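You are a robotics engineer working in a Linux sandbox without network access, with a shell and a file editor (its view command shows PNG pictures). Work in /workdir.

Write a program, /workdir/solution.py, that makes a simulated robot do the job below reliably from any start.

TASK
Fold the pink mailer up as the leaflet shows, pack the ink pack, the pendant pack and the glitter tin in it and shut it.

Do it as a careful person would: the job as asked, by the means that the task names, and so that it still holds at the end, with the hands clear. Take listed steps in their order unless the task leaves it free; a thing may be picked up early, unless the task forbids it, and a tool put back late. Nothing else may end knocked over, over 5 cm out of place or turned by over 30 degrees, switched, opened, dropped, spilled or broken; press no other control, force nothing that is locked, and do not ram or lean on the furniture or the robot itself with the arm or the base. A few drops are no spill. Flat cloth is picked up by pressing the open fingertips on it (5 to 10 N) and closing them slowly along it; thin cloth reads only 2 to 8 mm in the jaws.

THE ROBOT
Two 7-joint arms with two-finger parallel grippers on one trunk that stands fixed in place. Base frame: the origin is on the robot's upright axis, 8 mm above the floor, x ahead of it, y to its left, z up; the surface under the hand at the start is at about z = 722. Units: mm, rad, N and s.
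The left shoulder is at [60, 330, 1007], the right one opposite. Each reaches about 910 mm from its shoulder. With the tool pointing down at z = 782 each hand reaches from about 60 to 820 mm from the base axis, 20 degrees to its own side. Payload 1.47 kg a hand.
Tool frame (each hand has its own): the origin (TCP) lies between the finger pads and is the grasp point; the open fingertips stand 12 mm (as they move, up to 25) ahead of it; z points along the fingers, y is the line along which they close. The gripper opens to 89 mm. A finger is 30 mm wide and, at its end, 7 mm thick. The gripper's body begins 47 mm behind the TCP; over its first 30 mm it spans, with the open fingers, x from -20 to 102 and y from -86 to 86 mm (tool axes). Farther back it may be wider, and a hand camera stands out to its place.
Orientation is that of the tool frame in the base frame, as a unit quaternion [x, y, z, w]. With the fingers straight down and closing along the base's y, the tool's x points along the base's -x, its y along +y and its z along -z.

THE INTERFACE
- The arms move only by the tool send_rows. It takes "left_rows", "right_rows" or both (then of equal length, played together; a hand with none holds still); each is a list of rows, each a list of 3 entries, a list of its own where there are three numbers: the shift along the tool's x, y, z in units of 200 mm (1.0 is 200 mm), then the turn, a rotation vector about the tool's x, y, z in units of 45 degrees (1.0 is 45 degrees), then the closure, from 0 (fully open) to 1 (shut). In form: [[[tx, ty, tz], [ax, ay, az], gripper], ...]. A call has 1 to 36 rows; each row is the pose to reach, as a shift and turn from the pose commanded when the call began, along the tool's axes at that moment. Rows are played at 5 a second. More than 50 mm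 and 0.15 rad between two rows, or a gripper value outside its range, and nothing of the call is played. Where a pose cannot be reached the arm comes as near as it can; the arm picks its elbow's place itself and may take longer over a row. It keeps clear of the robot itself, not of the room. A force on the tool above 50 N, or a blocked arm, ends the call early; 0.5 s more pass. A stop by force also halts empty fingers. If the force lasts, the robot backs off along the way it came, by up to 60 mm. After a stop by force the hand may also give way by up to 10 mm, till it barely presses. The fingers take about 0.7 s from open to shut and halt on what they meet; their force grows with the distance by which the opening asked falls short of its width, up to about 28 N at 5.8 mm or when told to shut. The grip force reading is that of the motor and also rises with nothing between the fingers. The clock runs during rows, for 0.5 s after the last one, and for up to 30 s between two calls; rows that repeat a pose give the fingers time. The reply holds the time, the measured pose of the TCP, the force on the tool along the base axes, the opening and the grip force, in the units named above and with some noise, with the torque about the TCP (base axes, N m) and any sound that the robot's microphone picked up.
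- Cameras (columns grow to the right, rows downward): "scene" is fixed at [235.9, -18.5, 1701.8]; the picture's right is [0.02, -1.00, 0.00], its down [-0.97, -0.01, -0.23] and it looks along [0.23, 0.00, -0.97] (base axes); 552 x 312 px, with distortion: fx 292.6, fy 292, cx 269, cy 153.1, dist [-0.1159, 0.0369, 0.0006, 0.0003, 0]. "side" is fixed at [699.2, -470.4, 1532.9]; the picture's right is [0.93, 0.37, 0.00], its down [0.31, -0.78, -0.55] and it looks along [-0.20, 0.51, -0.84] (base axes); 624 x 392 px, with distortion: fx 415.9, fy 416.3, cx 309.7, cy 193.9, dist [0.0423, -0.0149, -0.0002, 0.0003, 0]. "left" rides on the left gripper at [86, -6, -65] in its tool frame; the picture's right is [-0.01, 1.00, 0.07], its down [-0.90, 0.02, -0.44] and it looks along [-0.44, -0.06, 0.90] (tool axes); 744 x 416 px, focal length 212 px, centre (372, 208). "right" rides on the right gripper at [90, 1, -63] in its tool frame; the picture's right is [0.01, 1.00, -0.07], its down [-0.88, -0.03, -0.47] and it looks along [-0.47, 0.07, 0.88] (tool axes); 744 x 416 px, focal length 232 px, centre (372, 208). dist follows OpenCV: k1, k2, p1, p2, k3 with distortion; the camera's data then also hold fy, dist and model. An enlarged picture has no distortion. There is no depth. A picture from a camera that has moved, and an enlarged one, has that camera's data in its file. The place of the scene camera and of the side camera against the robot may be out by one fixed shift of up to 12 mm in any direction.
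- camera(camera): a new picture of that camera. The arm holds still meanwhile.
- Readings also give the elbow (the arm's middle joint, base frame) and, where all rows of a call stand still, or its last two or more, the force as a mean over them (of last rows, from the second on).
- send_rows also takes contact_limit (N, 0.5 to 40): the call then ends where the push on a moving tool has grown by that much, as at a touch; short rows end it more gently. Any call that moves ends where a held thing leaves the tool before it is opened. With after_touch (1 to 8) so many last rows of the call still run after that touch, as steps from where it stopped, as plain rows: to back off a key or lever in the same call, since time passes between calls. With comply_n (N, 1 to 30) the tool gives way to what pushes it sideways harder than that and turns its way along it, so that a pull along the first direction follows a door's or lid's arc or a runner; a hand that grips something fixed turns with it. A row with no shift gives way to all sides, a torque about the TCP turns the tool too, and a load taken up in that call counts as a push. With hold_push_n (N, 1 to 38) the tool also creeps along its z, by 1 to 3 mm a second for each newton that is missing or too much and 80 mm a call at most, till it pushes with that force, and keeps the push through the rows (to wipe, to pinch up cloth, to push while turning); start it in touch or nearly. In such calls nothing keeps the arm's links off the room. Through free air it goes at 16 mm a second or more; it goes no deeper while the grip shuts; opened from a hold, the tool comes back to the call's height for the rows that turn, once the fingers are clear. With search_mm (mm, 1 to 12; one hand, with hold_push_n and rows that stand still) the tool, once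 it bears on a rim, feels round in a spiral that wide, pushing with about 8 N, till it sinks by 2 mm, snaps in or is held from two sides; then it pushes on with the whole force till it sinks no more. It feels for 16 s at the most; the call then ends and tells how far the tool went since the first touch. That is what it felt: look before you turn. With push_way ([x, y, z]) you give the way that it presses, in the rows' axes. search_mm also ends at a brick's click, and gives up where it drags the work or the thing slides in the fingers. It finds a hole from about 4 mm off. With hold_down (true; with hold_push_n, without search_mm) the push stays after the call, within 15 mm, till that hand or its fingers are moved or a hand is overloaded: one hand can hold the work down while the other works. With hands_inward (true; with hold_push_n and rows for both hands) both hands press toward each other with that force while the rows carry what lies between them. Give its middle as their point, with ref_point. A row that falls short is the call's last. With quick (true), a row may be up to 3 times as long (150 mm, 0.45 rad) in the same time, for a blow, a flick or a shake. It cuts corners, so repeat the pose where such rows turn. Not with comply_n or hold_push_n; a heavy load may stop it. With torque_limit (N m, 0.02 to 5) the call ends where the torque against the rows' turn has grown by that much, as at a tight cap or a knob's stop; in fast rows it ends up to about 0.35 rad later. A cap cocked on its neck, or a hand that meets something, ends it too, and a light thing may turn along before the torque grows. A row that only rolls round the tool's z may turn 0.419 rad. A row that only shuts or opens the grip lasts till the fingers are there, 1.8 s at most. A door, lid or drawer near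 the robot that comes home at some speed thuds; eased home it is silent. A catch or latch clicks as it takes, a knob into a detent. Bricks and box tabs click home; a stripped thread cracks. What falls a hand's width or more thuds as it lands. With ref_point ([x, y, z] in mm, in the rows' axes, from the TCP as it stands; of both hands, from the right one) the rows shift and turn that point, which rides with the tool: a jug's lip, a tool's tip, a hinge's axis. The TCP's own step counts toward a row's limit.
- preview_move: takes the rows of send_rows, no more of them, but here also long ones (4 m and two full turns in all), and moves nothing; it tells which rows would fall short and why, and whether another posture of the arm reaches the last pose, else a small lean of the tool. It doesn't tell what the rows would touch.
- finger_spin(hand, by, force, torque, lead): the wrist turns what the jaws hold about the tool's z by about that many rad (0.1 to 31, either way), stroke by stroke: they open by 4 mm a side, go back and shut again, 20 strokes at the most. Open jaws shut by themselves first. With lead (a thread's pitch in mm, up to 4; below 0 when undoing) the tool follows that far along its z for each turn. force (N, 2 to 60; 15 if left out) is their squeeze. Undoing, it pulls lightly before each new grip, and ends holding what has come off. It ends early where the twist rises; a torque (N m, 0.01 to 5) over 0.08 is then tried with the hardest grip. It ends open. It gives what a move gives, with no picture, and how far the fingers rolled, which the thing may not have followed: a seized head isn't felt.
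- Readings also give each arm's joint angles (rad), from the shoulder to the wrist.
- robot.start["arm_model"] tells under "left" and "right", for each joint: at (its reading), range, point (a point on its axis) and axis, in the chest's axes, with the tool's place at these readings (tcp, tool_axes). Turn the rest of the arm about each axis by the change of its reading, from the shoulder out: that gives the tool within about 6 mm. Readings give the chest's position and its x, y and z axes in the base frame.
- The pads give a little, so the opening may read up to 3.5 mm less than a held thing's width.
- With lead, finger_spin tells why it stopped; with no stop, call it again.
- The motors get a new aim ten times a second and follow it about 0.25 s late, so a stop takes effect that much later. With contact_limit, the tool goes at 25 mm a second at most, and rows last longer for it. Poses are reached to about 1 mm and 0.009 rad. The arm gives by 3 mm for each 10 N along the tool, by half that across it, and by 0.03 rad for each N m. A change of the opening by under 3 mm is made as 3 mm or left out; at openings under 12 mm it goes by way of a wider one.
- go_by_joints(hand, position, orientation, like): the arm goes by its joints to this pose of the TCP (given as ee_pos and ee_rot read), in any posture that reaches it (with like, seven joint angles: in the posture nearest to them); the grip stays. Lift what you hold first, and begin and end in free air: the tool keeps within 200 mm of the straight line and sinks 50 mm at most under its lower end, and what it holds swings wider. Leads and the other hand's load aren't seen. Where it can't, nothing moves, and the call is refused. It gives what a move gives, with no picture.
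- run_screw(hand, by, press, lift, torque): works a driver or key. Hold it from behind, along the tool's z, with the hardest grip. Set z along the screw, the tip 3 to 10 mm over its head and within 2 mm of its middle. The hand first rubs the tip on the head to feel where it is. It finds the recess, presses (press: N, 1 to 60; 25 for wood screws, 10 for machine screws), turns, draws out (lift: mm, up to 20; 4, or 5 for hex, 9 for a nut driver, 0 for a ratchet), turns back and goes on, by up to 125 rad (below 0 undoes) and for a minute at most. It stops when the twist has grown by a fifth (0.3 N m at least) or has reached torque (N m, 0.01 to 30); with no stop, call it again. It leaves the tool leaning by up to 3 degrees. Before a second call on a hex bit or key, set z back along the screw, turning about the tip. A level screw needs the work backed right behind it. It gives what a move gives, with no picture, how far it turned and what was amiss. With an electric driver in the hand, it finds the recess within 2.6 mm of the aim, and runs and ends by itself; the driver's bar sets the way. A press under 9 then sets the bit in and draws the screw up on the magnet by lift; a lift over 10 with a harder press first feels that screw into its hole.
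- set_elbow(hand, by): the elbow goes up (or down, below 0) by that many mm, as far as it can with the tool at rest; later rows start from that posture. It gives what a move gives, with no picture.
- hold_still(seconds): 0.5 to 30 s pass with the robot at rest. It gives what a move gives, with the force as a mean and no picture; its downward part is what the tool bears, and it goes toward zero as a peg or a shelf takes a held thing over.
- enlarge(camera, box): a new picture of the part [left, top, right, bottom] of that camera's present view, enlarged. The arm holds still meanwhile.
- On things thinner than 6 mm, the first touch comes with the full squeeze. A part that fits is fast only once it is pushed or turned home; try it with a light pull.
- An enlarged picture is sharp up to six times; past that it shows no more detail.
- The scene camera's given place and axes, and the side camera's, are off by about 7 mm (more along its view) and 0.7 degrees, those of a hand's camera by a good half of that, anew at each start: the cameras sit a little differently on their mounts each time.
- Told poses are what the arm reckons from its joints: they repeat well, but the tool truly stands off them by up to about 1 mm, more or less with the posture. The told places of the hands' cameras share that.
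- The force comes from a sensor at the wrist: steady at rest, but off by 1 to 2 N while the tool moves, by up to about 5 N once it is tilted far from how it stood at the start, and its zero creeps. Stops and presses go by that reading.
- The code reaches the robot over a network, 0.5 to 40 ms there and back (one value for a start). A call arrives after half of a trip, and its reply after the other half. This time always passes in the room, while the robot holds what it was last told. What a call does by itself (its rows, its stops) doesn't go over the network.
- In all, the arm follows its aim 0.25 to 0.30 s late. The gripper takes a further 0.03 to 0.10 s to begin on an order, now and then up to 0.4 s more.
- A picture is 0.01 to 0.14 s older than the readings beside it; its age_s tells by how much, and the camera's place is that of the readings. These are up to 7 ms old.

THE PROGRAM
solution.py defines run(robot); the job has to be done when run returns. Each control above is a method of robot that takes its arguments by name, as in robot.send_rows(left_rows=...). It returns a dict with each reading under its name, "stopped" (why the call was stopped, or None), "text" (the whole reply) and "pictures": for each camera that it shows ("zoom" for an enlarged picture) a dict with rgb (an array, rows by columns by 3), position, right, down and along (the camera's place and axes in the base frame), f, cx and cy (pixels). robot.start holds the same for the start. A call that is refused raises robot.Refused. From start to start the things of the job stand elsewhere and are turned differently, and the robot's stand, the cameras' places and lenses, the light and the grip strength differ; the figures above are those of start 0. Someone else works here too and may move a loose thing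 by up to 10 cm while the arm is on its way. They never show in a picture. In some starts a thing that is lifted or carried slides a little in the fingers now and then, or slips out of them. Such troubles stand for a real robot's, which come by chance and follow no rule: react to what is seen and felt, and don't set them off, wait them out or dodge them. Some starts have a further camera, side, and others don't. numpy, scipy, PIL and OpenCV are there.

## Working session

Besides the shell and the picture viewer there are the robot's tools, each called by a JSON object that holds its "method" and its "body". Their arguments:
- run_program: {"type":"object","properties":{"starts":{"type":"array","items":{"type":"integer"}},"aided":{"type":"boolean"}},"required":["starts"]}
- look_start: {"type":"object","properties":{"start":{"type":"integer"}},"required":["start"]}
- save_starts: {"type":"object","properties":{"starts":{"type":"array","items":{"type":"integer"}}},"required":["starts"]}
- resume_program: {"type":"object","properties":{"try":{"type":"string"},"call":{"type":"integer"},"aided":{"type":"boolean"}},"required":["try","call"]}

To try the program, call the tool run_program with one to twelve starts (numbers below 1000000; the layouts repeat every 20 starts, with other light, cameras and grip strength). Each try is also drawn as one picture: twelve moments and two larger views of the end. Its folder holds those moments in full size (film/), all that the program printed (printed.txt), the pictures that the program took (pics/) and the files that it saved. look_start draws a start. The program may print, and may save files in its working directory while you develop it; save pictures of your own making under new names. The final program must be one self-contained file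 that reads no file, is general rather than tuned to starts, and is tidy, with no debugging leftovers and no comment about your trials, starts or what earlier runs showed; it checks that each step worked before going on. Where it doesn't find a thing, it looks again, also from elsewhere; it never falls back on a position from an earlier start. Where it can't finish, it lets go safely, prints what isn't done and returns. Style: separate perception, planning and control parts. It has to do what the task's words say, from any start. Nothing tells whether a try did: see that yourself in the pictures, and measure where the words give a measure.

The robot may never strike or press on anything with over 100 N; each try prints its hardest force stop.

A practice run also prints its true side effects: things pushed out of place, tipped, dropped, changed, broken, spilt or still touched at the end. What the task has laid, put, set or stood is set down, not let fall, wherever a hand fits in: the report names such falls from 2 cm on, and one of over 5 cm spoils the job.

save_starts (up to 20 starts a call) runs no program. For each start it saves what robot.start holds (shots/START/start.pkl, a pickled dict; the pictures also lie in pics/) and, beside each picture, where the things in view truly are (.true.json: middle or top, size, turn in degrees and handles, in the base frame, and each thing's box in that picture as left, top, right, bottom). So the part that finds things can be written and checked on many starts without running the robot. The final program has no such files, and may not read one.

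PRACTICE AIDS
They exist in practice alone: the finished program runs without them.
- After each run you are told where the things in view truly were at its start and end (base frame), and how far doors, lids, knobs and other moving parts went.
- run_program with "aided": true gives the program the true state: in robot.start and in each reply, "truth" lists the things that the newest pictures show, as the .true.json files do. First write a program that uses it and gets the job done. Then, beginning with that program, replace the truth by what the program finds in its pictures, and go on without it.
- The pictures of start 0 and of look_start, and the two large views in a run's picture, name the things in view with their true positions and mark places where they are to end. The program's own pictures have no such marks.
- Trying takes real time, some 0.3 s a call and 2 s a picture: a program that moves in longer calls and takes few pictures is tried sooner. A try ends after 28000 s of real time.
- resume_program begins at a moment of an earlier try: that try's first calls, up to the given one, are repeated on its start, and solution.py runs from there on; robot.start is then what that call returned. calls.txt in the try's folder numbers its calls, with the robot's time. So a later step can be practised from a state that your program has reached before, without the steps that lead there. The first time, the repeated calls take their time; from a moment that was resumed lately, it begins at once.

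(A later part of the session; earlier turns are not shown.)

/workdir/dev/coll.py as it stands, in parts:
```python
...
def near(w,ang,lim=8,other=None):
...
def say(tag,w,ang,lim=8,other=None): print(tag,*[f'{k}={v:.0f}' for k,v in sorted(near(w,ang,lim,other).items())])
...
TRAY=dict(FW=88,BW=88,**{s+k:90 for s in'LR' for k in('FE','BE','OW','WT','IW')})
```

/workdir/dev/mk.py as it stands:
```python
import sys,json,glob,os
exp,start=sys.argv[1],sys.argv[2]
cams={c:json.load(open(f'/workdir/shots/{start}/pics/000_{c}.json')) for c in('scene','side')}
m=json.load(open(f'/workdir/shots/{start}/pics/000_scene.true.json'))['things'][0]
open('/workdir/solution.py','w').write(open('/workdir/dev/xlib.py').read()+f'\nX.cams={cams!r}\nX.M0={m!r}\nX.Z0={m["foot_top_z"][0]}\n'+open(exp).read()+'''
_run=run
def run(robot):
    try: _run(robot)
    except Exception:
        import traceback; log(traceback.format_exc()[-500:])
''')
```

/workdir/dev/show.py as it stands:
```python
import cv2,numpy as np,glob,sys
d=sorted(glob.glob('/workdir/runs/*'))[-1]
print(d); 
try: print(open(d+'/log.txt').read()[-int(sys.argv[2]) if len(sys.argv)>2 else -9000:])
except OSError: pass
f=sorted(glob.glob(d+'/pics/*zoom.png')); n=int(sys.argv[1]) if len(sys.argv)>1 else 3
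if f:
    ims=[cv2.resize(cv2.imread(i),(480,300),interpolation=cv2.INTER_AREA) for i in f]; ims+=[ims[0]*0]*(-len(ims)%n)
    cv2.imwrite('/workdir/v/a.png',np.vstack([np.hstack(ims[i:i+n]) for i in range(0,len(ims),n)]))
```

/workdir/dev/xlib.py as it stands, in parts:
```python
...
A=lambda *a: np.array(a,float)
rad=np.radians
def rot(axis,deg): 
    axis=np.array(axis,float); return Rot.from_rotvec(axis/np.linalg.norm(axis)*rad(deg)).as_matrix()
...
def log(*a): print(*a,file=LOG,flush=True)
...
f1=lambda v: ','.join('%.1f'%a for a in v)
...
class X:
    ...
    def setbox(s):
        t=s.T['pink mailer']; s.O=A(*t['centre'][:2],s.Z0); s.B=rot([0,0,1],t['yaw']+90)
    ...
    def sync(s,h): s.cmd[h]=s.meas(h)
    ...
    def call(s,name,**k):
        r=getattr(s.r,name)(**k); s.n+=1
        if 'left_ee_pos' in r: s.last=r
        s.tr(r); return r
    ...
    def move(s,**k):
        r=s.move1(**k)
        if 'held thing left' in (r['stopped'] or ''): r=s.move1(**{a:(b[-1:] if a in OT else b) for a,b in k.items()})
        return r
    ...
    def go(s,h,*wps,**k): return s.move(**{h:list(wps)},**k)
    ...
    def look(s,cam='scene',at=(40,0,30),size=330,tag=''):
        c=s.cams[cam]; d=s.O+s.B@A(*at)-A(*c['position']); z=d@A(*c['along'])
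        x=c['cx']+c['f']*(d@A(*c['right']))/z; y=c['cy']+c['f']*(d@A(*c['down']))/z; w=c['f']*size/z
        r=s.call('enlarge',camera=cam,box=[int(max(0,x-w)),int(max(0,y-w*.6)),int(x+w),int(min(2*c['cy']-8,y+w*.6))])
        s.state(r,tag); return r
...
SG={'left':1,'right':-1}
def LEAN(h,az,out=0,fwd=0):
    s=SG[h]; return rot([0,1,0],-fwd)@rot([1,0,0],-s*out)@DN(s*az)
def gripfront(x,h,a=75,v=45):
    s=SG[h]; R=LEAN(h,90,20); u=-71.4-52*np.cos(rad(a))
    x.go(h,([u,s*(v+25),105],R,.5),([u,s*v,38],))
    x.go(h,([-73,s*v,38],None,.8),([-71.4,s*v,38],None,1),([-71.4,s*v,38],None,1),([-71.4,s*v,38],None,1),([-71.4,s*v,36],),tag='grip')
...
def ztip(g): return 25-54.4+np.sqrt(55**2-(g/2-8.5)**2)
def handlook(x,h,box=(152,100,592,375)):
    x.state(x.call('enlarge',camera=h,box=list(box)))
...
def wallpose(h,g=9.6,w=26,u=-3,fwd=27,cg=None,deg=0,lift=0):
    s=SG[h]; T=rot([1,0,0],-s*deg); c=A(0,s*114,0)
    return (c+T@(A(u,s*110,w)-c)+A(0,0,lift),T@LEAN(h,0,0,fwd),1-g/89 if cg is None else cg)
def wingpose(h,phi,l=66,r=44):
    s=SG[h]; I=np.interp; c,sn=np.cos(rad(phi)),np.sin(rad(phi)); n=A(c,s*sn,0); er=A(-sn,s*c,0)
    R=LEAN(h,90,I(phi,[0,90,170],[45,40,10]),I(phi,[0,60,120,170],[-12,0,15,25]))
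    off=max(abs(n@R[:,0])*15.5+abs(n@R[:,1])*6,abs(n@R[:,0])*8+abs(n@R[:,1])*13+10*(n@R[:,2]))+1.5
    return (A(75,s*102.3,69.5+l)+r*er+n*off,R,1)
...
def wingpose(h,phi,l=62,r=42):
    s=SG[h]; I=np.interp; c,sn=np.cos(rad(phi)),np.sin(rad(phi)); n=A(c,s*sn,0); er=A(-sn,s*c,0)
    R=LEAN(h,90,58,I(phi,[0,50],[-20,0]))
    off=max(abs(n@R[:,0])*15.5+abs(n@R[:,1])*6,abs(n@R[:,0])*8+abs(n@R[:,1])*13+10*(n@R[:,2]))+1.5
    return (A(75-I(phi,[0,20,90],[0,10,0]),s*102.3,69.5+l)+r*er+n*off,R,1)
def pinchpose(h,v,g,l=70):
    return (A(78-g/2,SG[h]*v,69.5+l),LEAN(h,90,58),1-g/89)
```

View /workdir/v/a.png

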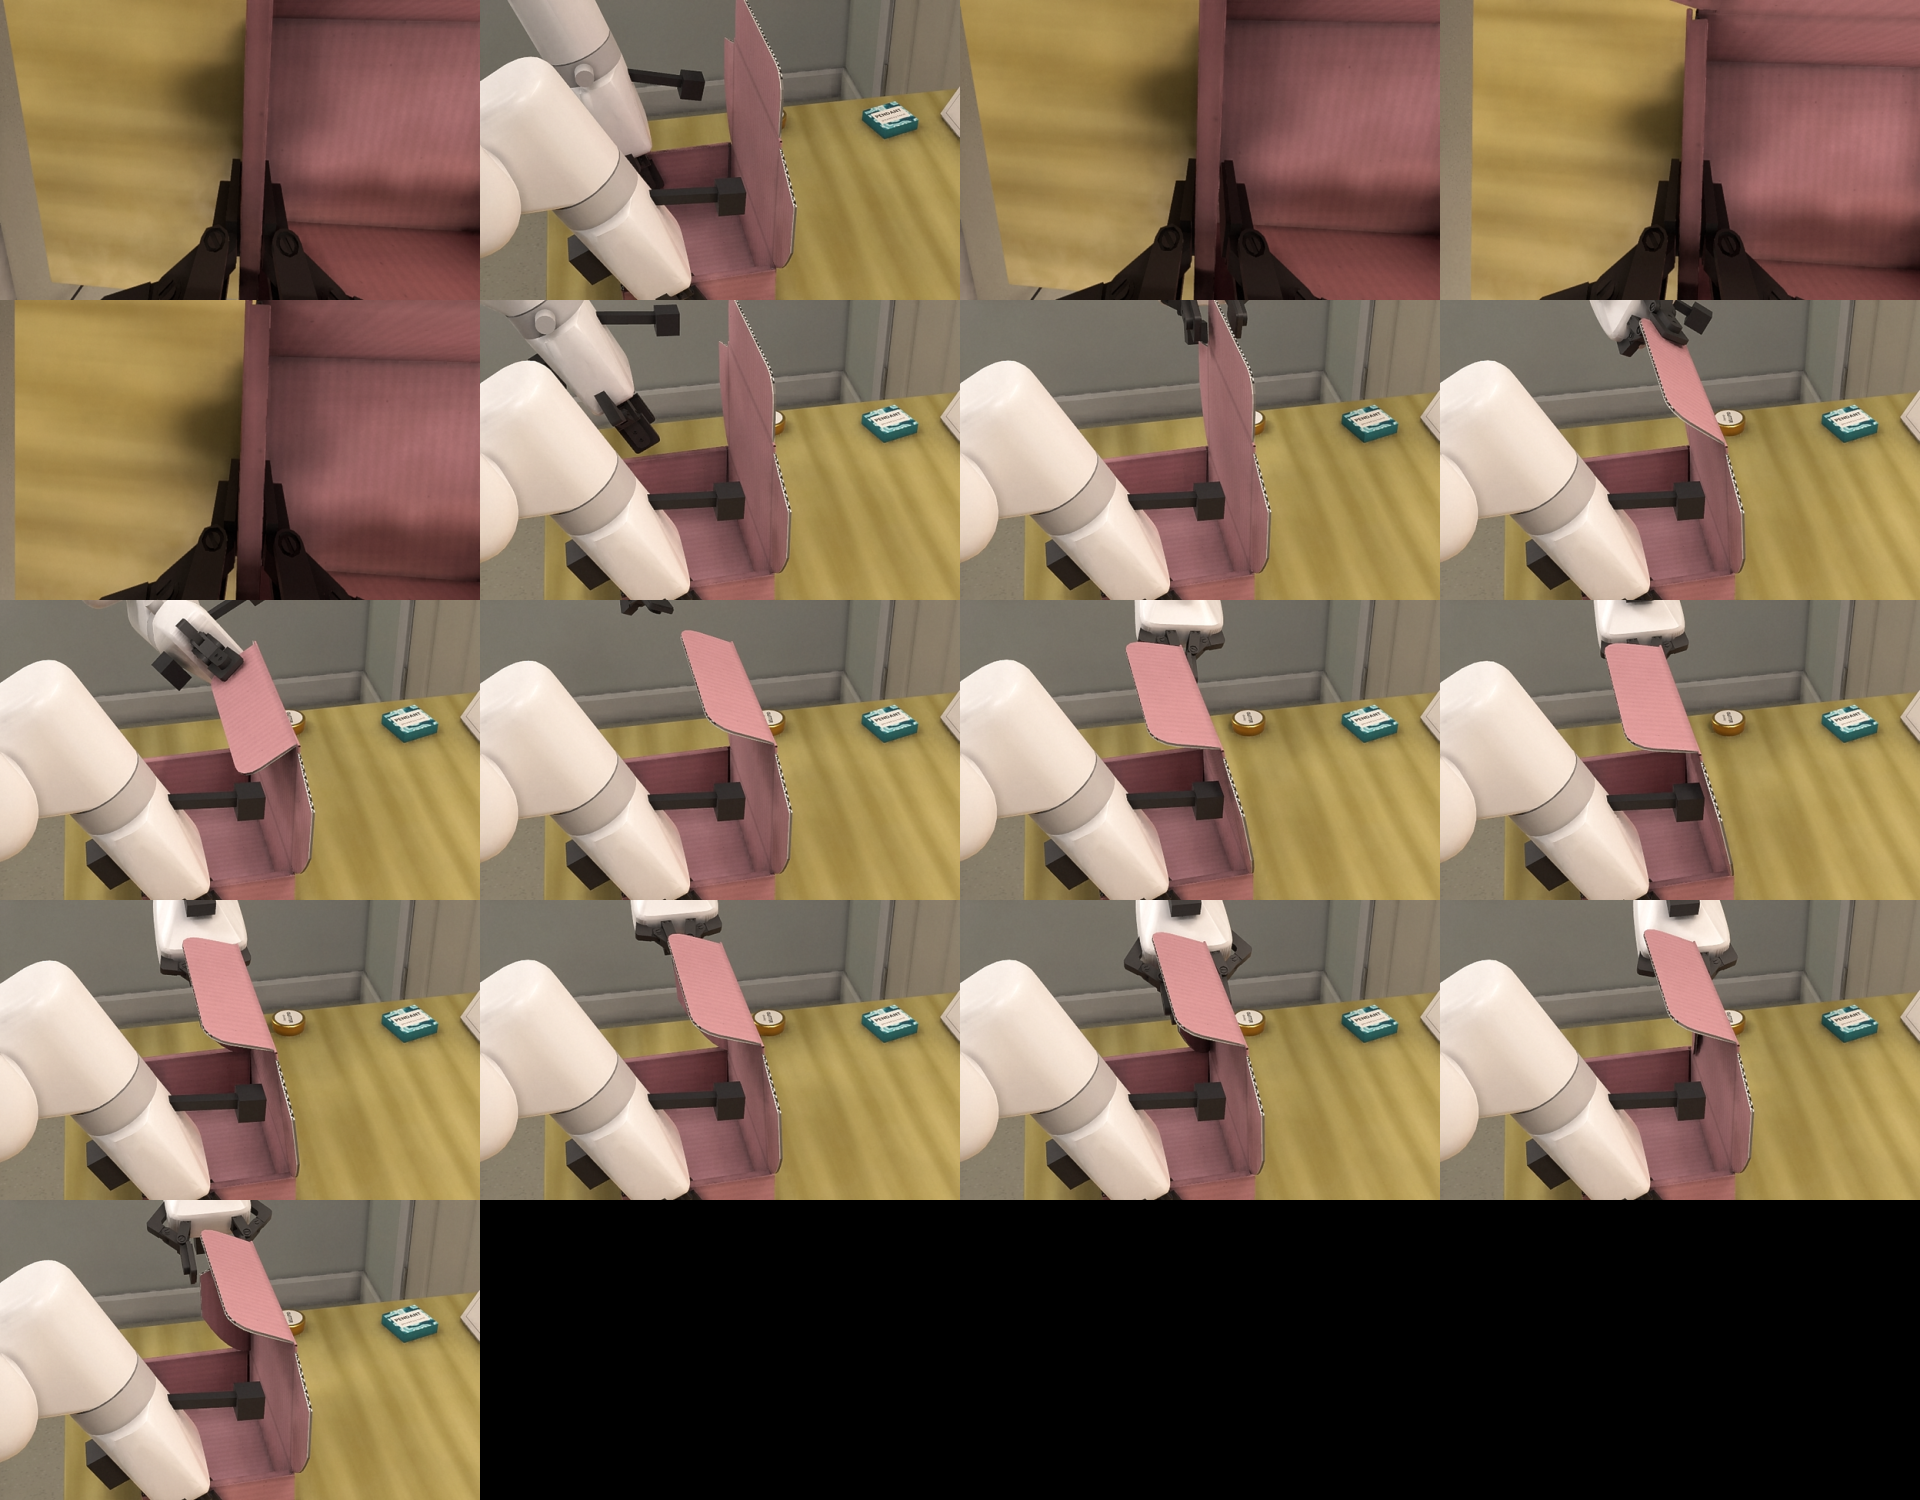

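```bash
cd /workdir
cat >> dev/xlib.py <<'E'
def lidT(th,w):
    T=rot([0,1,0],th-91.5); H=A(73.2,0,69.5); return (H+T@(A(*w[0])-H),T@w[1],*w[2:])
def veepose(h,th,b,g,tilt,r=32,v=0,out=15):
    K=A(73.2-140*np.cos(rad(th)),SG[h]*v,69.5+140*np.sin(rad(th))); a=rad(th-b)
    p=K+r*A(-np.cos(a),0,np.sin(a))+1.5*A(np.sin(a),0,np.cos(a)); R=LEAN(h,90,out,tilt); y=R[:,1]*np.sign(R[0,1])
    return (p+y*g/2+R[:,2]*(25-ztip(g))+rot([0,1,0],-tilt)@A(0,0,15*np.sin(rad(out))),R,1-g/89)
def toppose(h,th,a,g,tilt,v=0,out=15,dz=0):
    t=rad(th); p=A(73.2-(140-a)*np.cos(t)+1.5*np.sin(t),SG[h]*v,69.5+(140-a)*np.sin(t)+1.5*np.cos(t)+dz); R=LEAN(h,90,out,tilt); y=R[:,1]*np.sign(R[0,1])
    return (p-y*g/2+R[:,2]*(25-ztip(g))+rot([0,1,0],-tilt)@A(0,0,15*np.sin(rad(out))),R,1-g/89)
E
cd dev && python3 - <<'E'
from coll import *
from xlib import *
for th in (60,50,45,40,35): say(th,lidT(th,pinchpose('right',65,9,78)),dict(TRAY,RLW=172,LLW=101,TF=67,L=91.5-th))
o=lidT(42,pinchpose('right',65,45,78)); say('open',o,dict(TRAY,RLW=135,LLW=101,TF=67,L=91.5-42))
for th,b,g,t in((42,67,85,-13),(42,90,78,-13),(42,110,65,-13),(29,110,65,0),(17,110,65,12)): say((th,b),veepose('left',th,b,g,t,v=10,out=5),dict(TRAY,RLW=172,LLW=101,TF=b,L=91.5-th),other=o)
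E
cd .. && cat > dev/e21.py <<'E'
def run(robot):
    x=X(robot)
    def LK(t,c='scene'): x.look(c,(20,0,100),200,t)
    LK(''); x.setbox()
    h='right'; o='left'; x.g[h]=1
    x.go(o,([-40,170,150],LEAN(o,90,20)))
    x.go(h,wallpose(h,35),wallpose(h,35),wallpose(h,35,100,-30),([-20,-200,150],LEAN(h,45,30,10)))
    gripfront(x,o,89); LK(''); x.setbox()
    w=[wingpose(h,p) for p in range(-20,121,10)]
    x.go(h,(w[0][0]+A(0,-70,20),w[0][1],1),w[0])
    x.go(h,*w,step=8,tag='w120'); LK('')
    x.go(h,([35,-160,140],))
    x.go(h,pinchpose(h,160,48,78),pinchpose(h,160,48,78),pinchpose(h,80,48,78),pinchpose(h,68,45,78),step=12,tag='in')
    P=(*pinchpose(h,65,7,78)[:2],1)
    x.go(h,pinchpose(h,65,25,78),P,P,step=4,tag='pinch'); LK('')
    x.go(o,([-73,45,38],None,.5),([-73,45,38],),([-80,70,110],),([-60,200,240],))
    x.go(h,*[lidT(t,P) for t in range(90,44,-5)],step=8,tag='th45'); log(f1(x.last['right_joint angles'])); LK(''); x.setbox()
    V=lambda *a: veepose(o,*a,v=10,out=5)
    x.go(o,(V(45,50,85,-16)[0]+A(0,0,50),*V(45,50,85,-16)[1:]),V(45,50,85,-16))
    x.go(o,*[V(45,b,np.interp(b,[67,110],[85,65]),-16) for b in range(60,111,10)],step=4,tag='vee'); handlook(x,o)
    x.go(h,*[lidT(45,pinchpose(h,65,20,78))]*3,lidT(45,pinchpose(h,170,20,100)),step=10); handlook(x,o); LK('')
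    x.go(o,*[V(t,110,65,29-t) for t in(40,35,29)],step=4,tag='29'); handlook(x,o)
    x.go(o,*[V(t,110,65,29-t) for t in(25,21,17)],step=4,tag='17'); handlook(x,o); LK('','side')
    T=lambda *a,**k: toppose(o,*a,v=10,out=5,**k)
    x.go(o,T(17,65,80,8),T(10,65,85,4),T(3,65,85,0),step=3,tag='3'); handlook(x,o); LK('','side')
    x.go(o,T(0,65,85,0,dz=-8),step=1.5,contact_limit=15,tag='0'); handlook(x,o)
    x.go(o,T(0,65,85,0,dz=40),step=5); handlook(x,o); x.call('hold_still',seconds=5); LK('','side')
E
python3 dev/mk.py dev/e21.py 1
```

```text
60 fing+:L=6 fing+:RLW=3 fing-:L=0 fing-:RLW=0 knuck-:L=4 knuck-:RLW=5 tip+:L=5 tip+:RLW=0 tip-:L=0 tip-:RLW=2
50 fing+:L=6 fing+:RLW=3 fing-:L=0 fing-:RLW=0 knuck-:L=5 knuck-:RLW=5 tip+:L=5 tip+:RLW=0 tip-:L=0 tip-:RLW=2
45 fing+:L=6 fing+:RLW=3 fing-:L=0 fing-:RLW=0 knuck-:L=5 knuck-:RLW=5 tip+:L=5 tip+:RLW=0 tip-:L=0 tip-:RLW=2
40 fing+:L=6 fing+:RLW=3 fing-:L=0 fing-:RLW=0 knuck-:L=5 knuck-:RLW=5 tip+:L=5 tip+:RLW=0 tip-:L=0 tip-:RLW=2
35 fing+:L=6 fing+:RLW=2 fing-:L=0 fing-:RLW=0 knuck-:L=5 knuck-:RLW=5 tip+:L=5 tip+:RLW=0 tip-:L=0 tip-:RLW=2
open fing-:L=0 fing-:RLW=0 knuck-:L=3 knuck-:RLW=4 tip+:RLW=2 tip-:L=0 tip-:RLW=8
(42, 67) tip-:TF=0
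(42, 90) tip+:L=3 tip-:TF=0
(42, 110) fing-:L=7 fing-:TF=4 tip+:L=0 tip-:TF=1
(29, 110) fing-:L=7 fing-:TF=4 tip+:L=0 tip-:TF=1
(17, 110) fing-:L=7 fing-:TF=4 tip+:L=0 tip-:TF=1
```

{"method": "resume_program", "body": {"try": "030_start1", "call": 317, "aided": true}}

```text
start 1: the program ran to its end; ended at 523 s after 37 calls; force stops 0; side effects: gift mailer flap is still touched; picture: runs/031_start1/film.png
truly, at the start (base frame, mm): pink mailer middle [401.0, -6.0, 729.0], turned -96.0 degrees; ink pack middle [584.0, -274.0, 737.0], turned 99.0 degrees; pink mailer inside top [405.0, -6.0, 731.0], turned -96.0 degrees; pendant pack middle [732.0, 191.0, 736.0], turned 12.0 degrees; glitter tin middle [573.0, 238.0, 736.0], turned -98.0 degrees; pink mailer right back ear middle [489.0, -159.0, 729.0], turned to 0.0 degrees (shut 90.0, open 0.0); pink mailer right outer wall middle [385.0, -153.0, 729.0], turned to 0.0 degrees (shut 90.0, open 0.0); pink mailer right wall top middle [381.0, -190.0, 729.0], turned to 0.0 degrees (shut 90.0, open 0.0); pink mailer right inner wall middle [377.0, -226.0, 729.0], turned to 0.0 degrees (shut 90.0, open 0.0); pink mailer left wall top middle [420.0, 178.0, 729.0], turned to 0.0 degrees (shut 90.0, open 0.0); pink mailer left outer wall middle [417.0, 141.0, 729.0], turned to 0.0 degrees (shut 90.0, open 0.0); pink mailer left inner wall middle [424.0, 214.0, 729.0], turned to 0.0 degrees (shut 90.0, open 0.0); pink mailer left back ear middle [520.0, 124.0, 729.0], turned to 0.0 degrees (shut 90.0, open 0.0); pink mailer back wall middle [506.0, -17.0, 729.0], turned to -0.0 degrees (shut 90.0, open 0.0); pink mailer right front ear middle [282.0, -136.0, 729.0], turned to -0.0 degrees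 (shut 90.0, open 0.0); pink mailer right lid wing middle [597.0, -156.0, 729.0], turned to 0.0 degrees (shut 90.0, open 0.0)
truly, at the end (base frame, mm): pink mailer middle [413.0, -5.0, 729.0], turned -96.0 degrees; ink pack middle [584.0, -274.0, 737.0], turned 99.0 degrees; pink mailer inside top [417.0, -5.0, 731.0], turned -96.0 degrees; pendant pack middle [732.0, 191.0, 736.0], turned 12.0 degrees; glitter tin middle [573.0, 238.0, 736.0], turned -98.0 degrees; pink mailer tuck flap middle [334.0, 3.0, 846.0], turned to 59.7 degrees (shut 90.0, open 0.0); pink mailer lid middle [421.0, -6.0, 830.0], turned to 61.4 degrees (shut 90.0, open 0.0); pink mailer front wall middle [343.0, 2.0, 763.0], turned to 90.9 degrees (shut 90.0, open 0.0); pink mailer left lid wing middle [418.0, 92.0, 808.0], turned to 100.7 degrees (shut 90.0, open 0.0); pink mailer right wall top middle [402.0, -114.0, 797.0], turned to 90.8 degrees (shut 90.0, open 0.0); pink mailer right lid wing middle [399.0, -100.0, 808.0], turned to 102.7 degrees (shut 90.0, open 0.0); pink mailer left wall top middle [424.0, 105.0, 797.0], turned to 90.4 degrees (shut 90.0, open 0.0); pink mailer right outer wall middle [402.0, -118.0, 764.0], turned to 89.6 degrees (shut 90.0, open 0.0); pink mailer right inner wall middle [403.0, -111.0, 764.0], turned to 88.6 degrees (shut 90.0, open 0.0); pink mailer right front ear middle [364.0, -111.0, 762.0], turned to 89.6 degrees (shut 90.0, open 0.0); pink mailer left inner wall middle [424.0, 101.0, 764.0], turned to 89.0 degrees (shut 90.0, open 0.0)
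truly, parts that move: pink mailer right back ear turns from 90 (shut) to 0 (open) degrees: 0 at the start, 0 to 90 on the way, 89.6 at the end; pink mailer right outer wall turns from 90 (shut) to 0 (open) degrees: 0 at the start, 0 to 90.3 on the way, 89.6 at the end; pink mailer right wall top turns from 90 (shut) to 0 (open) degrees: 0 at the start, 0 to 92 on the way, 90.8 at the end; pink mailer right inner wall turns from 90 (shut) to 0 (open) degrees: 0 at the start, 0 to 88.6 on the way, 88.6 at the end; pink mailer left wall top turns from 90 (shut) to 0 (open) degrees: 0 at the start, 0 to 90.7 on the way, 90.4 at the end; pink mailer left outer wall turns from 90 (shut) to 0 (open) degrees: 0 at the start, 0 to 89.9 on the way, 89.6 at the end; pink mailer left inner wall turns from 90 (shut) to 0 (open) degrees: 0 at the start, 0 to 108.4 on the way, 89 at the end; pink mailer left back ear turns from 90 (shut) to 0 (open) degrees: 0 at the start, 0 to 89.6 on the way, 89.6 at the end
```

```bash
cd /workdir && python3 dev/show.py 4
```

```text
/workdir/runs/031_start1
#1 LOOK  [406.0, -4.0, 730.0] -93.0 0 BW=89 FW=89 LBE=90 LLW=101 LWT=90 RBE=90 RFE=90 RIW=89 ROW=90 RWT=92
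#5 grip l -71.5,45.2,38.3 e -0.1,0.2,2.3 F -3.3,1.3,6.9 gap 2.9  
#6 LOOK  [405.0, -3.0, 729.0] -93.0 0 BW=89 FW=90 LBE=90 LFE=90 LIW=89 LLW=101 LOW=90 LWT=90 RFE=90 RWT=91
#8 w120 r 32.8,-92.7,130.6 e -0.0,-1.4,-0.9 F 1.5,-1.7,-2.1 oF -1.1,2.2,8.1  
#9 LOOK  [406.0, -2.0, 730.0] -92.0 0 FW=91 L=3 LFE=90 LIW=89 LOW=90 LWT=90 RBE=90 RIW=88 RLW=120 ROW=90 RWT=91
#11 in r 55.9,-68.1,147.3 F 1.0,-0.2,-0.9 gap 45.2 oF -1.3,1.9,7.4  
#12 pinch r 73.5,-65.3,147.5 F -0.6,-0.3,-1.1 gap 8.8 oF -1.3,1.7,7.2  
#13 LOOK  [406.0, -3.0, 729.0] -93.0 0 FW=90 LBE=90 LFE=90 LIW=89 LOW=90 LWT=90 RBE=90 RLW=172 RWT=91 TF=67
#15 th45 r 18.5,-65.0,124.4 F 2.5,1.9,-0.2 gap 8.8  
2.3,0.2,-2.0,2.8,2.2,1.0,-0.5
#16 LOOK  [411.0, -2.0, 730.0] -95.0 0 BW=91 FW=90 L=43 LLW=101 RBE=90 RFE=90 RIW=89 RLW=172 ROW=90 RWT=91 TF=67
#18 vee l -11.1,8.9,128.9 F -2.5,1.3,4.1 gap 66.0 oF 3.2,0.3,-1.4  
#19 LOOK  [412.0, -3.0, 729.0] -96.0 0 FW=90 L=43 LLW=101 LWT=90 RBE=90 RFE=90 RIW=89 RLW=172 ROW=90 RWT=91 TF=107
#20  r 13.0,-64.6,119.9 F 2.7,1.0,-1.0 gap 20.3 stopped in row 2 (left hand): the held thing left the tool; the commanded pose is now the measured one 
#22 LOOK  [415.0, -6.0, 729.0] -97.0 0 BW=91 FW=90 L=44 LLW=101 LWT=90 RFE=90 RIW=89 RLW=103 ROW=90 RWT=91 TF=102
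#23 LOOK  [415.0, -6.0, 729.0] -97.0 0 BW=91 FW=90 L=44 LLW=101 LWT=90 RFE=90 RIW=89 RLW=103 ROW=90 RWT=91 TF=102
#24 29 l -22.7,9.2,104.5 e 0.5,-0.4,2.1 F -0.4,0.1,2.2 gap 65.5 oF 2.1,1.8,-1.7  
#25 LOOK  [420.0, -6.0, 729.0] -97.0 0 FW=90 L=61 LFE=90 LIW=89 LLW=101 LWT=90 RIW=89 RLW=103 ROW=90 RWT=91 TF=94
#26 17 l -27.5,9.6,83.6 e 0.4,0.1,1.9 F -0.8,-0.1,2.3 gap 65.3 oF 2.1,1.7,-1.7  
#27 LOOK  [426.0, -6.0, 729.0] -97.0 0 FW=90 L=73 LFE=90 LIW=89 LLW=101 LOW=90 LWT=90 RLW=103 ROW=90 RWT=91 TF=82
#28 LOOK  [426.0, -6.0, 729.0] -97.0 0 FW=90 L=73 LFE=90 LIW=89 LLW=101 LOW=90 LWT=90 RLW=103 ROW=90 RWT=91 TF=82
#29 3 l -43.1,8.0,66.9 e 1.1,-1.0,1.8 F -0.4,0.5,3.6 gap 83.7  
#30 LOOK  [422.0, -6.0, 729.0] -96.0 0 FW=90 L=85 LFE=90 LIW=89 LLW=101 LOW=90 LWT=90 RLW=103 ROW=90 RWT=91 TF=64
#31 LOOK  [422.0, -6.0, 729.0] -96.0 0 FW=90 L=85 LFE=90 LIW=89 LLW=101 LOW=90 LWT=90 RLW=103 ROW=90 RWT=91 TF=64
#32 0 l -42.0,7.3,57.2 e 2.3,-1.7,4.0 F 1.6,-1.1,5.0 gap 87.1  
#33 LOOK  [414.0, -5.0, 729.0] -96.0 0 BW=91 FW=91 L=87 LFE=90 LIW=89 LLW=101 LOW=90 LWT=90 RLW=103 RWT=91 TF=54
#35 LOOK  [413.0, -5.0, 729.0] -96.0 0 FW=91 L=62 LFE=90 LLW=101 LWT=90 RFE=90 RIW=89 RLW=103 ROW=90 RWT=91 TF=58
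#37 LOOK  [413.0, -5.0, 729.0] -96.0 0 FW=91 L=61 LFE=90 LLW=101 LWT=90 RFE=90 RIW=89 RLW=103 ROW=90 RWT=91 TF=60
```

View /workdir/v/a.png

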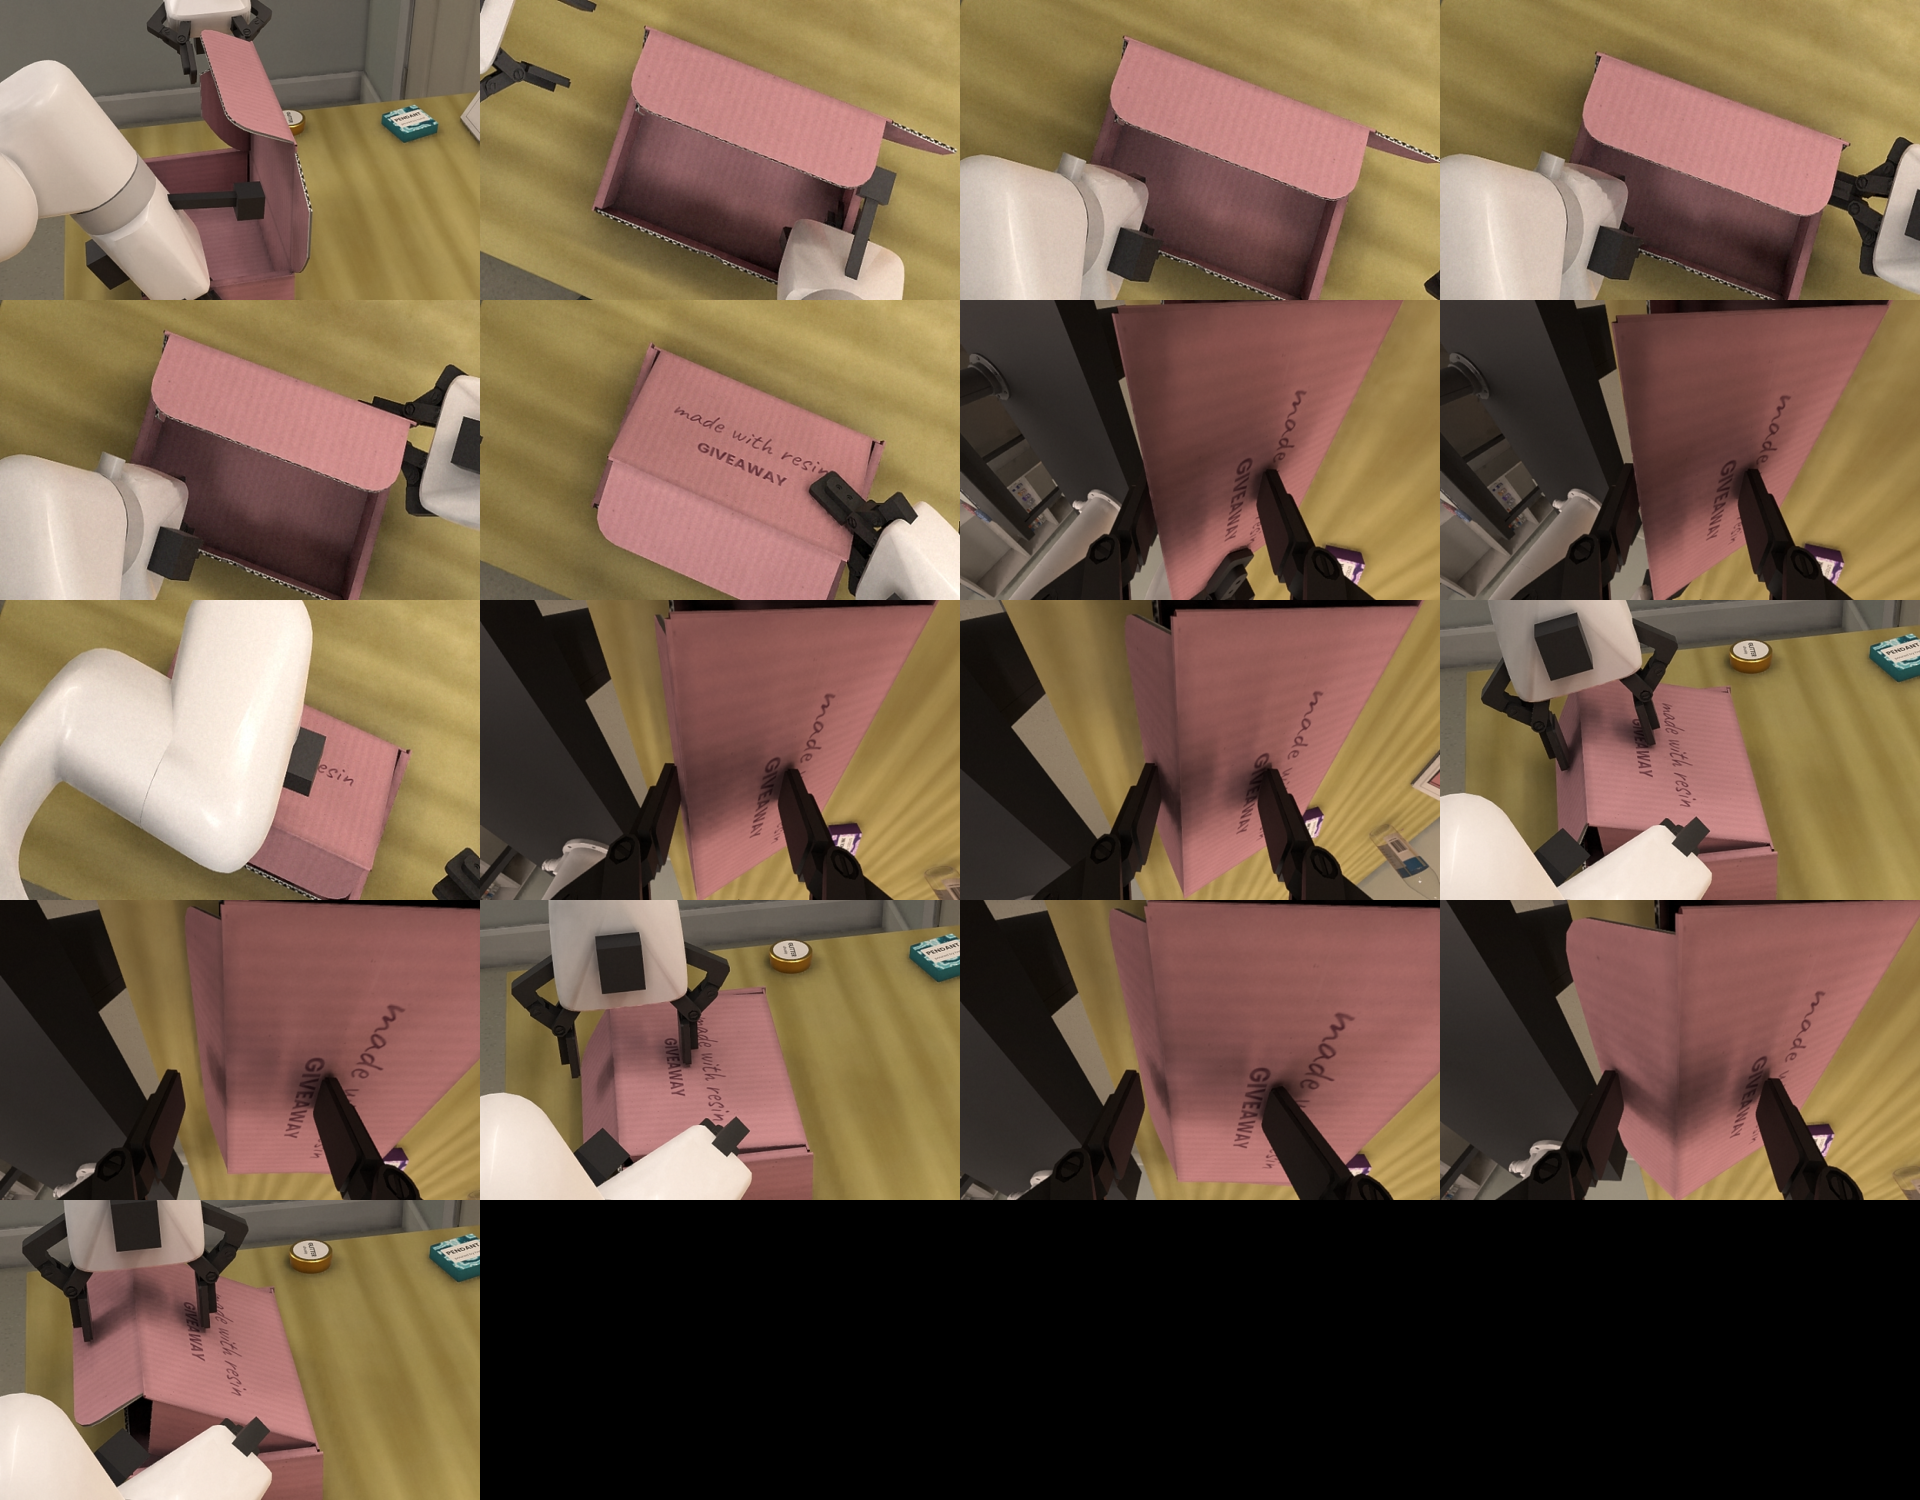

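```bash
cd /workdir && cat >> dev/xlib.py <<'E'
def pinchpose(h,v,g,l=84,lean=68):
    return (A(76.5-g/2,SG[h]*v,69.5+l),LEAN(h,90,lean),1-g/89)
E
cd dev && python3 - <<'E'
from coll import *
from xlib import *
def say2(tag,w,ang,lim=12,other=None): print(tag,*[f'{k}={v:.0f}' for k,v in sorted(near(w,ang,lim,other).items()) if not k.endswith((':L',':RLW'))])
for v,l,lean in((72,84,68),(72,92,75),(76,92,68)):
  for th in (22,18,15):
    for g in (9,16): say2((v,l,lean,th,g),lidT(th,pinchpose('right',v,g,l,lean)),dict(TRAY,RLW=172,LLW=101,TF=112,L=91.5-th))
o=lidT(20,pinchpose('right',72,9,92,75))
for th,b,g,t in((20,110,80,5),): say((th,b),veepose('left',th,b,g,t,v=-10,out=10),dict(TRAY,RLW=172,LLW=101,TF=b,L=91.5-th),other=o)
E
grep -n "" ../runs/031_start1/calls.txt | sed -n '318,332p'
```

```text
(72, 84, 68, 22, 9) fing+:RFE=11 fing+:RIW=11 fing+:ROW=7 fing+:RWT=7 knuck+:RFE=11 knuck+:ROW=7 knuck+:RWT=8
(72, 84, 68, 22, 16) fing+:RFE=7 fing+:RIW=5 fing+:ROW=3 fing+:RWT=3 knuck+:RFE=9 knuck+:RIW=7 knuck+:ROW=3 knuck+:RWT=3
(72, 84, 68, 18, 9) fing+:RFE=6 fing+:RIW=5 fing+:ROW=1 fing+:RWT=1 knuck+:RFE=8 knuck+:RIW=7 knuck+:ROW=3 knuck+:RWT=3
(72, 84, 68, 18, 16) fing+:RFE=2 fing+:RIW=0 fing+:ROW=0 fing+:RWT=0 knuck+:RFE=3 knuck+:RIW=2 knuck+:ROW=0 knuck+:RWT=0 tip+:RIW=10 tip+:RWT=11
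(72, 84, 68, 15, 9) fing+:RFE=2 fing+:RIW=1 fing+:ROW=0 fing+:RWT=0 knuck+:RFE=5 knuck+:RIW=2 knuck+:ROW=0 knuck+:RWT=0 tip+:RIW=11 tip+:RWT=12
(72, 84, 68, 15, 16) fing+:RFE=0 fing+:RIW=0 fing+:ROW=0 fing+:RWT=1 knuck+:RFE=0 knuck+:RIW=0 knuck+:ROW=0 knuck+:RWT=0 tip+:RIW=9 tip+:RWT=11
(72, 92, 75, 22, 9) fing+:ROW=9 fing+:RWT=10 knuck+:ROW=9 knuck+:RWT=9
(72, 92, 75, 22, 16) fing+:RFE=10 fing+:RIW=6 fing+:ROW=4 fing+:RWT=4 fing+:TF=11 knuck+:RFE=10 knuck+:RIW=8 knuck+:ROW=4 knuck+:RWT=3 knuck+:TF=11
(72, 92, 75, 18, 9) fing+:RFE=9 fing+:RIW=7 fing+:ROW=4 fing+:RWT=4 knuck+:RFE=10 knuck+:RIW=8 knuck+:ROW=4 knuck+:RWT=4
(72, 92, 75, 18, 16) fing+:RFE=5 fing+:RIW=0 fing+:ROW=0 fing+:RWT=0 fing+:TF=11 knuck+:RFE=4 knuck+:RIW=4 knuck+:ROW=0 knuck+:RWT=0 knuck+:TF=11 tip+:RIW=11
(72, 92, 75, 15, 9) fing+:RFE=5 fing+:RIW=2 fing+:ROW=0 fing+:RWT=0 knuck+:RFE=6 knuck+:RIW=4 knuck+:ROW=0 knuck+:RWT=0
(72, 92, 75, 15, 16) fing+:RFE=0 fing+:RIW=0 fing+:ROW=0 fing+:RWT=0 fing+:TF=11 knuck+:RFE=0 knuck+:RIW=0 knuck+:ROW=0 knuck+:RWT=0 knuck+:TF=11 tip+:RIW=10 tip+:RWT=12
(76, 92, 68, 22, 9) fing+:ROW=11 fing+:RWT=12 fing+:TF=11 knuck+:ROW=12 knuck+:TF=10
(76, 92, 68, 22, 16) fing+:RFE=12 fing+:RIW=7 fing+:ROW=7 fing+:RWT=6 fing+:TF=9 knuck+:RIW=12 knuck+:ROW=8 knuck+:RWT=8 knuck+:TF=9 tip+:RIW=11 tip+:RWT=11
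(76, 92, 68, 18, 9) fing+:RFE=10 fing+:RIW=7 fing+:ROW=6 fing+:RWT=6 fing+:TF=11 knuck+:RIW=11 knuck+:ROW=7 knuck+:RWT=7 knuck+:TF=10 tip+:RIW=11 tip+:RWT=11
(76, 92, 68, 18, 16) fing+:RFE=6 fing+:RIW=1 fing+:ROW=1 fing+:RWT=0 fing+:TF=9 knuck+:RFE=7 knuck+:RIW=6 knuck+:ROW=2 knuck+:RWT=1 knuck+:TF=9 tip+:RIW=8 tip+:RWT=8
(76, 92, 68, 15, 9) fing+:RFE=6 fing+:RIW=3 fing+:ROW=2 fing+:RWT=1 fing+:TF=11 knuck+:RFE=7 knuck+:RIW=6 knuck+:ROW=3 knuck+:RWT=2 knuck+:TF=10 tip+:RIW=8 tip+:RWT=9
(76, 92, 68, 15, 16) fing+:RFE=2 fing+:RIW=0 fing+:ROW=0 fing+:RWT=0 fing+:TF=9 knuck+:RFE=1 knuck+:RIW=0 knuck+:ROW=0 knuck+:RWT=0 knuck+:TF=9 tip+:RFE=12 tip+:RIW=6 tip+:RWT=7
(20, 110) fing-:L=5 fing-:TF=3 tip+:L=1 tip-:L=8 tip-:TF=1
318:318 468.5 s enlarge
319:319 470.4 s send_rows
320:320 473.5 s send_rows
321:321 475.4 s send_rows
322:322 477.3 s send_rows
323:323 477.3 s enlarge
324:324 480.5 s send_rows
325:325 485.0 s send_rows
326:326 485.0 s enlarge
327:327 486.1 s send_rows
328:328 489.6 s send_rows
329:329 491.5 s send_rows
330:330 491.5 s enlarge
331:331 494.4 s send_rows
332:332 496.9 s send_rows
```

```bash
cd /workdir
cat >> dev/xlib.py <<'E'
def pinchpose(h,v,g,l=86,lean=68):
    return (A(74.3+(3 if g>30 else 0)-g/2,SG[h]*v,69.5+l),LEAN(h,90,lean),1-g/89)
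def lidT(th,w):
    T=rot([0,1,0],th-91); H=A(71.8,0,69.5); return (H+T@(A(*w[0])-H),T@w[1],*w[2:])
E
cat > dev/e22.py <<'E'
def run(robot):
    x=X(robot)
    def LK(t,c='scene'): x.look(c,(20,0,100),200,t)
    LK(''); x.setbox()
    h='right'; o='left'; x.g[o]=1
    x.go(h,([35,-160,140],))
    x.go(h,pinchpose(h,160,48),pinchpose(h,160,48),pinchpose(h,80,48),pinchpose(h,73,45),step=12,tag='in')
    P=(*pinchpose(h,73,8.8)[:2],1)
    x.go(h,pinchpose(h,73,25),P,P,step=4,tag='pinch'); LK('')
    x.go(o,([-73,45,38],None,.5),([-73,45,38],),([-80,70,110],),([-60,200,240],))
    x.go(h,*[lidT(t,P) for t in range(90,39,-5)],step=8,tag='th40'); log(f1(x.last['right_joint angles'])); LK('')
    V=lambda *a: veepose(o,*a,v=-10,out=10,r=36)
    x.go(o,(V(40,50,89,-14)[0]+A(0,0,50),*V(40,50,89,-14)[1:]),V(40,50,89,-14))
    x.go(o,*[V(40,b,np.interp(b,[67,113],[89,76]),-14) for b in(60,70,80,90,100,113)],step=4,tag='vee'); handlook(x,o)
    for ts in((38,36,34,32,30,28),(26,24,22,21)):
        x.move(left=[V(t,113,76,26-t) for t in ts],right=[lidT(t,P) for t in ts],tag='both'); handlook(x,o); handlook(x,h)
    log(f1(x.last['right_joint angles']))
    x.go(h,*[lidT(21,pinchpose(h,73,14))]*3,tag='open'); x.sync(h); x.go(h,lidT(21,pinchpose(h,150,14,110)),step=10,tag='out'); handlook(x,o); handlook(x,h)
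    T=lambda *a,**k: toppose(o,*a,v=-10,out=10,**k)
    x.go(o,T(20,78,84,4),T(10,72,89,2),T(3,68,89,0),step=3,tag='3'); handlook(x,o); LK('','side')
    x.go(o,T(0,68,89,0,dz=-8),step=1.5,contact_limit=15,tag='0'); handlook(x,o)
    x.go(o,T(0,68,89,0,dz=60),step=5); handlook(x,o); x.call('hold_still',seconds=5); LK('','side')
E
python3 dev/mk.py dev/e22.py 1
```

```text
(no output)
```

{"method": "resume_program", "body": {"try": "031_start1", "call": 326, "aided": true}}

```text
start 1: the program ran to its end; ended at 525 s after 30 calls; force stops 0; side effects: none; picture: runs/032_start1/film.png
truly, at the start (base frame, mm): pink mailer middle [401.0, -6.0, 729.0], turned -96.0 degrees; ink pack middle [584.0, -274.0, 737.0], turned 99.0 degrees; pink mailer inside top [405.0, -6.0, 731.0], turned -96.0 degrees; pendant pack middle [732.0, 191.0, 736.0], turned 12.0 degrees; glitter tin middle [573.0, 238.0, 736.0], turned -98.0 degrees; pink mailer right back ear middle [489.0, -159.0, 729.0], turned to 0.0 degrees (shut 90.0, open 0.0); pink mailer right outer wall middle [385.0, -153.0, 729.0], turned to 0.0 degrees (shut 90.0, open 0.0); pink mailer right wall top middle [381.0, -190.0, 729.0], turned to 0.0 degrees (shut 90.0, open 0.0); pink mailer right inner wall middle [377.0, -226.0, 729.0], turned to 0.0 degrees (shut 90.0, open 0.0); pink mailer left wall top middle [420.0, 178.0, 729.0], turned to 0.0 degrees (shut 90.0, open 0.0); pink mailer left outer wall middle [417.0, 141.0, 729.0], turned to 0.0 degrees (shut 90.0, open 0.0); pink mailer left inner wall middle [424.0, 214.0, 729.0], turned to 0.0 degrees (shut 90.0, open 0.0); pink mailer left back ear middle [520.0, 124.0, 729.0], turned to 0.0 degrees (shut 90.0, open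 0.0); pink mailer back wall middle [506.0, -17.0, 729.0], turned to -0.0 degrees (shut 90.0, open 0.0); pink mailer right front ear middle [282.0, -136.0, 729.0], turned to -0.0 degrees (shut 90.0, open 0.0); pink mailer right lid wing middle [597.0, -156.0, 729.0], turned to 0.0 degrees (shut 90.0, open 0.0)
truly, at the end (base frame, mm): pink mailer middle [404.0, -4.0, 729.0], turned -94.0 degrees; ink pack middle [584.0, -274.0, 737.0], turned 99.0 degrees; pink mailer inside top [408.0, -4.0, 731.0], turned -94.0 degrees; pendant pack middle [732.0, 191.0, 736.0], turned 12.0 degrees; glitter tin middle [573.0, 238.0, 736.0], turned -98.0 degrees; pink mailer right wall top middle [396.0, -114.0, 797.0], turned to 90.8 degrees (shut 90.0, open 0.0); pink mailer lid middle [404.0, -4.0, 795.0], turned to 90.8 degrees (shut 90.0, open 0.0); pink mailer right outer wall middle [396.0, -117.0, 764.0], turned to 89.6 degrees (shut 90.0, open 0.0); pink mailer right inner wall middle [396.0, -110.0, 764.0], turned to 88.6 degrees (shut 90.0, open 0.0); pink mailer right lid wing middle [396.0, -100.0, 770.0], turned to 103.2 degrees (shut 90.0, open 0.0); pink mailer front wall middle [332.0, 1.0, 763.0], turned to 89.2 degrees (shut 90.0, open 0.0); pink mailer tuck flap middle [335.0, 1.0, 762.0], turned to 88.9 degrees (shut 90.0, open 0.0); pink mailer left wall top middle [411.0, 106.0, 797.0], turned to 90.5 degrees (shut 90.0, open 0.0); pink mailer left lid wing middle [410.0, 93.0, 770.0], turned to 100.8 degrees (shut 90.0, open 0.0); pink mailer back wall middle [474.0, -9.0, 764.0], turned to 91.1 degrees (shut 90.0, open 0.0); pink mailer left front ear middle [372.0, 109.0, 763.0], turned to 89.6 degrees (shut 90.0, open 0.0)
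truly, parts that move: pink mailer right back ear turns from 90 (shut) to 0 (open) degrees: 0 at the start, 0 to 89.6 on the way, 89.6 at the end; pink mailer right outer wall turns from 90 (shut) to 0 (open) degrees: 0 at the start, 0 to 89.7 on the way, 89.6 at the end; pink mailer right wall top turns from 90 (shut) to 0 (open) degrees: 0 at the start, 0 to 91.8 on the way, 90.8 at the end; pink mailer right inner wall turns from 90 (shut) to 0 (open) degrees: 0 at the start, 0 to 88.6 on the way, 88.6 at the end; pink mailer left wall top turns from 90 (shut) to 0 (open) degrees: 0 at the start, 0 to 90.5 on the way, 90.5 at the end; pink mailer left outer wall turns from 90 (shut) to 0 (open) degrees: 0 at the start, 0 to 89.6 on the way, 89.6 at the end; pink mailer left inner wall turns from 90 (shut) to 0 (open) degrees: 0 at the start, 0 to 88.9 on the way, 88.9 at the end; pink mailer left back ear turns from 90 (shut) to 0 (open) degrees: 0 at the start, 0 to 89.6 on the way, 89.6 at the end
```

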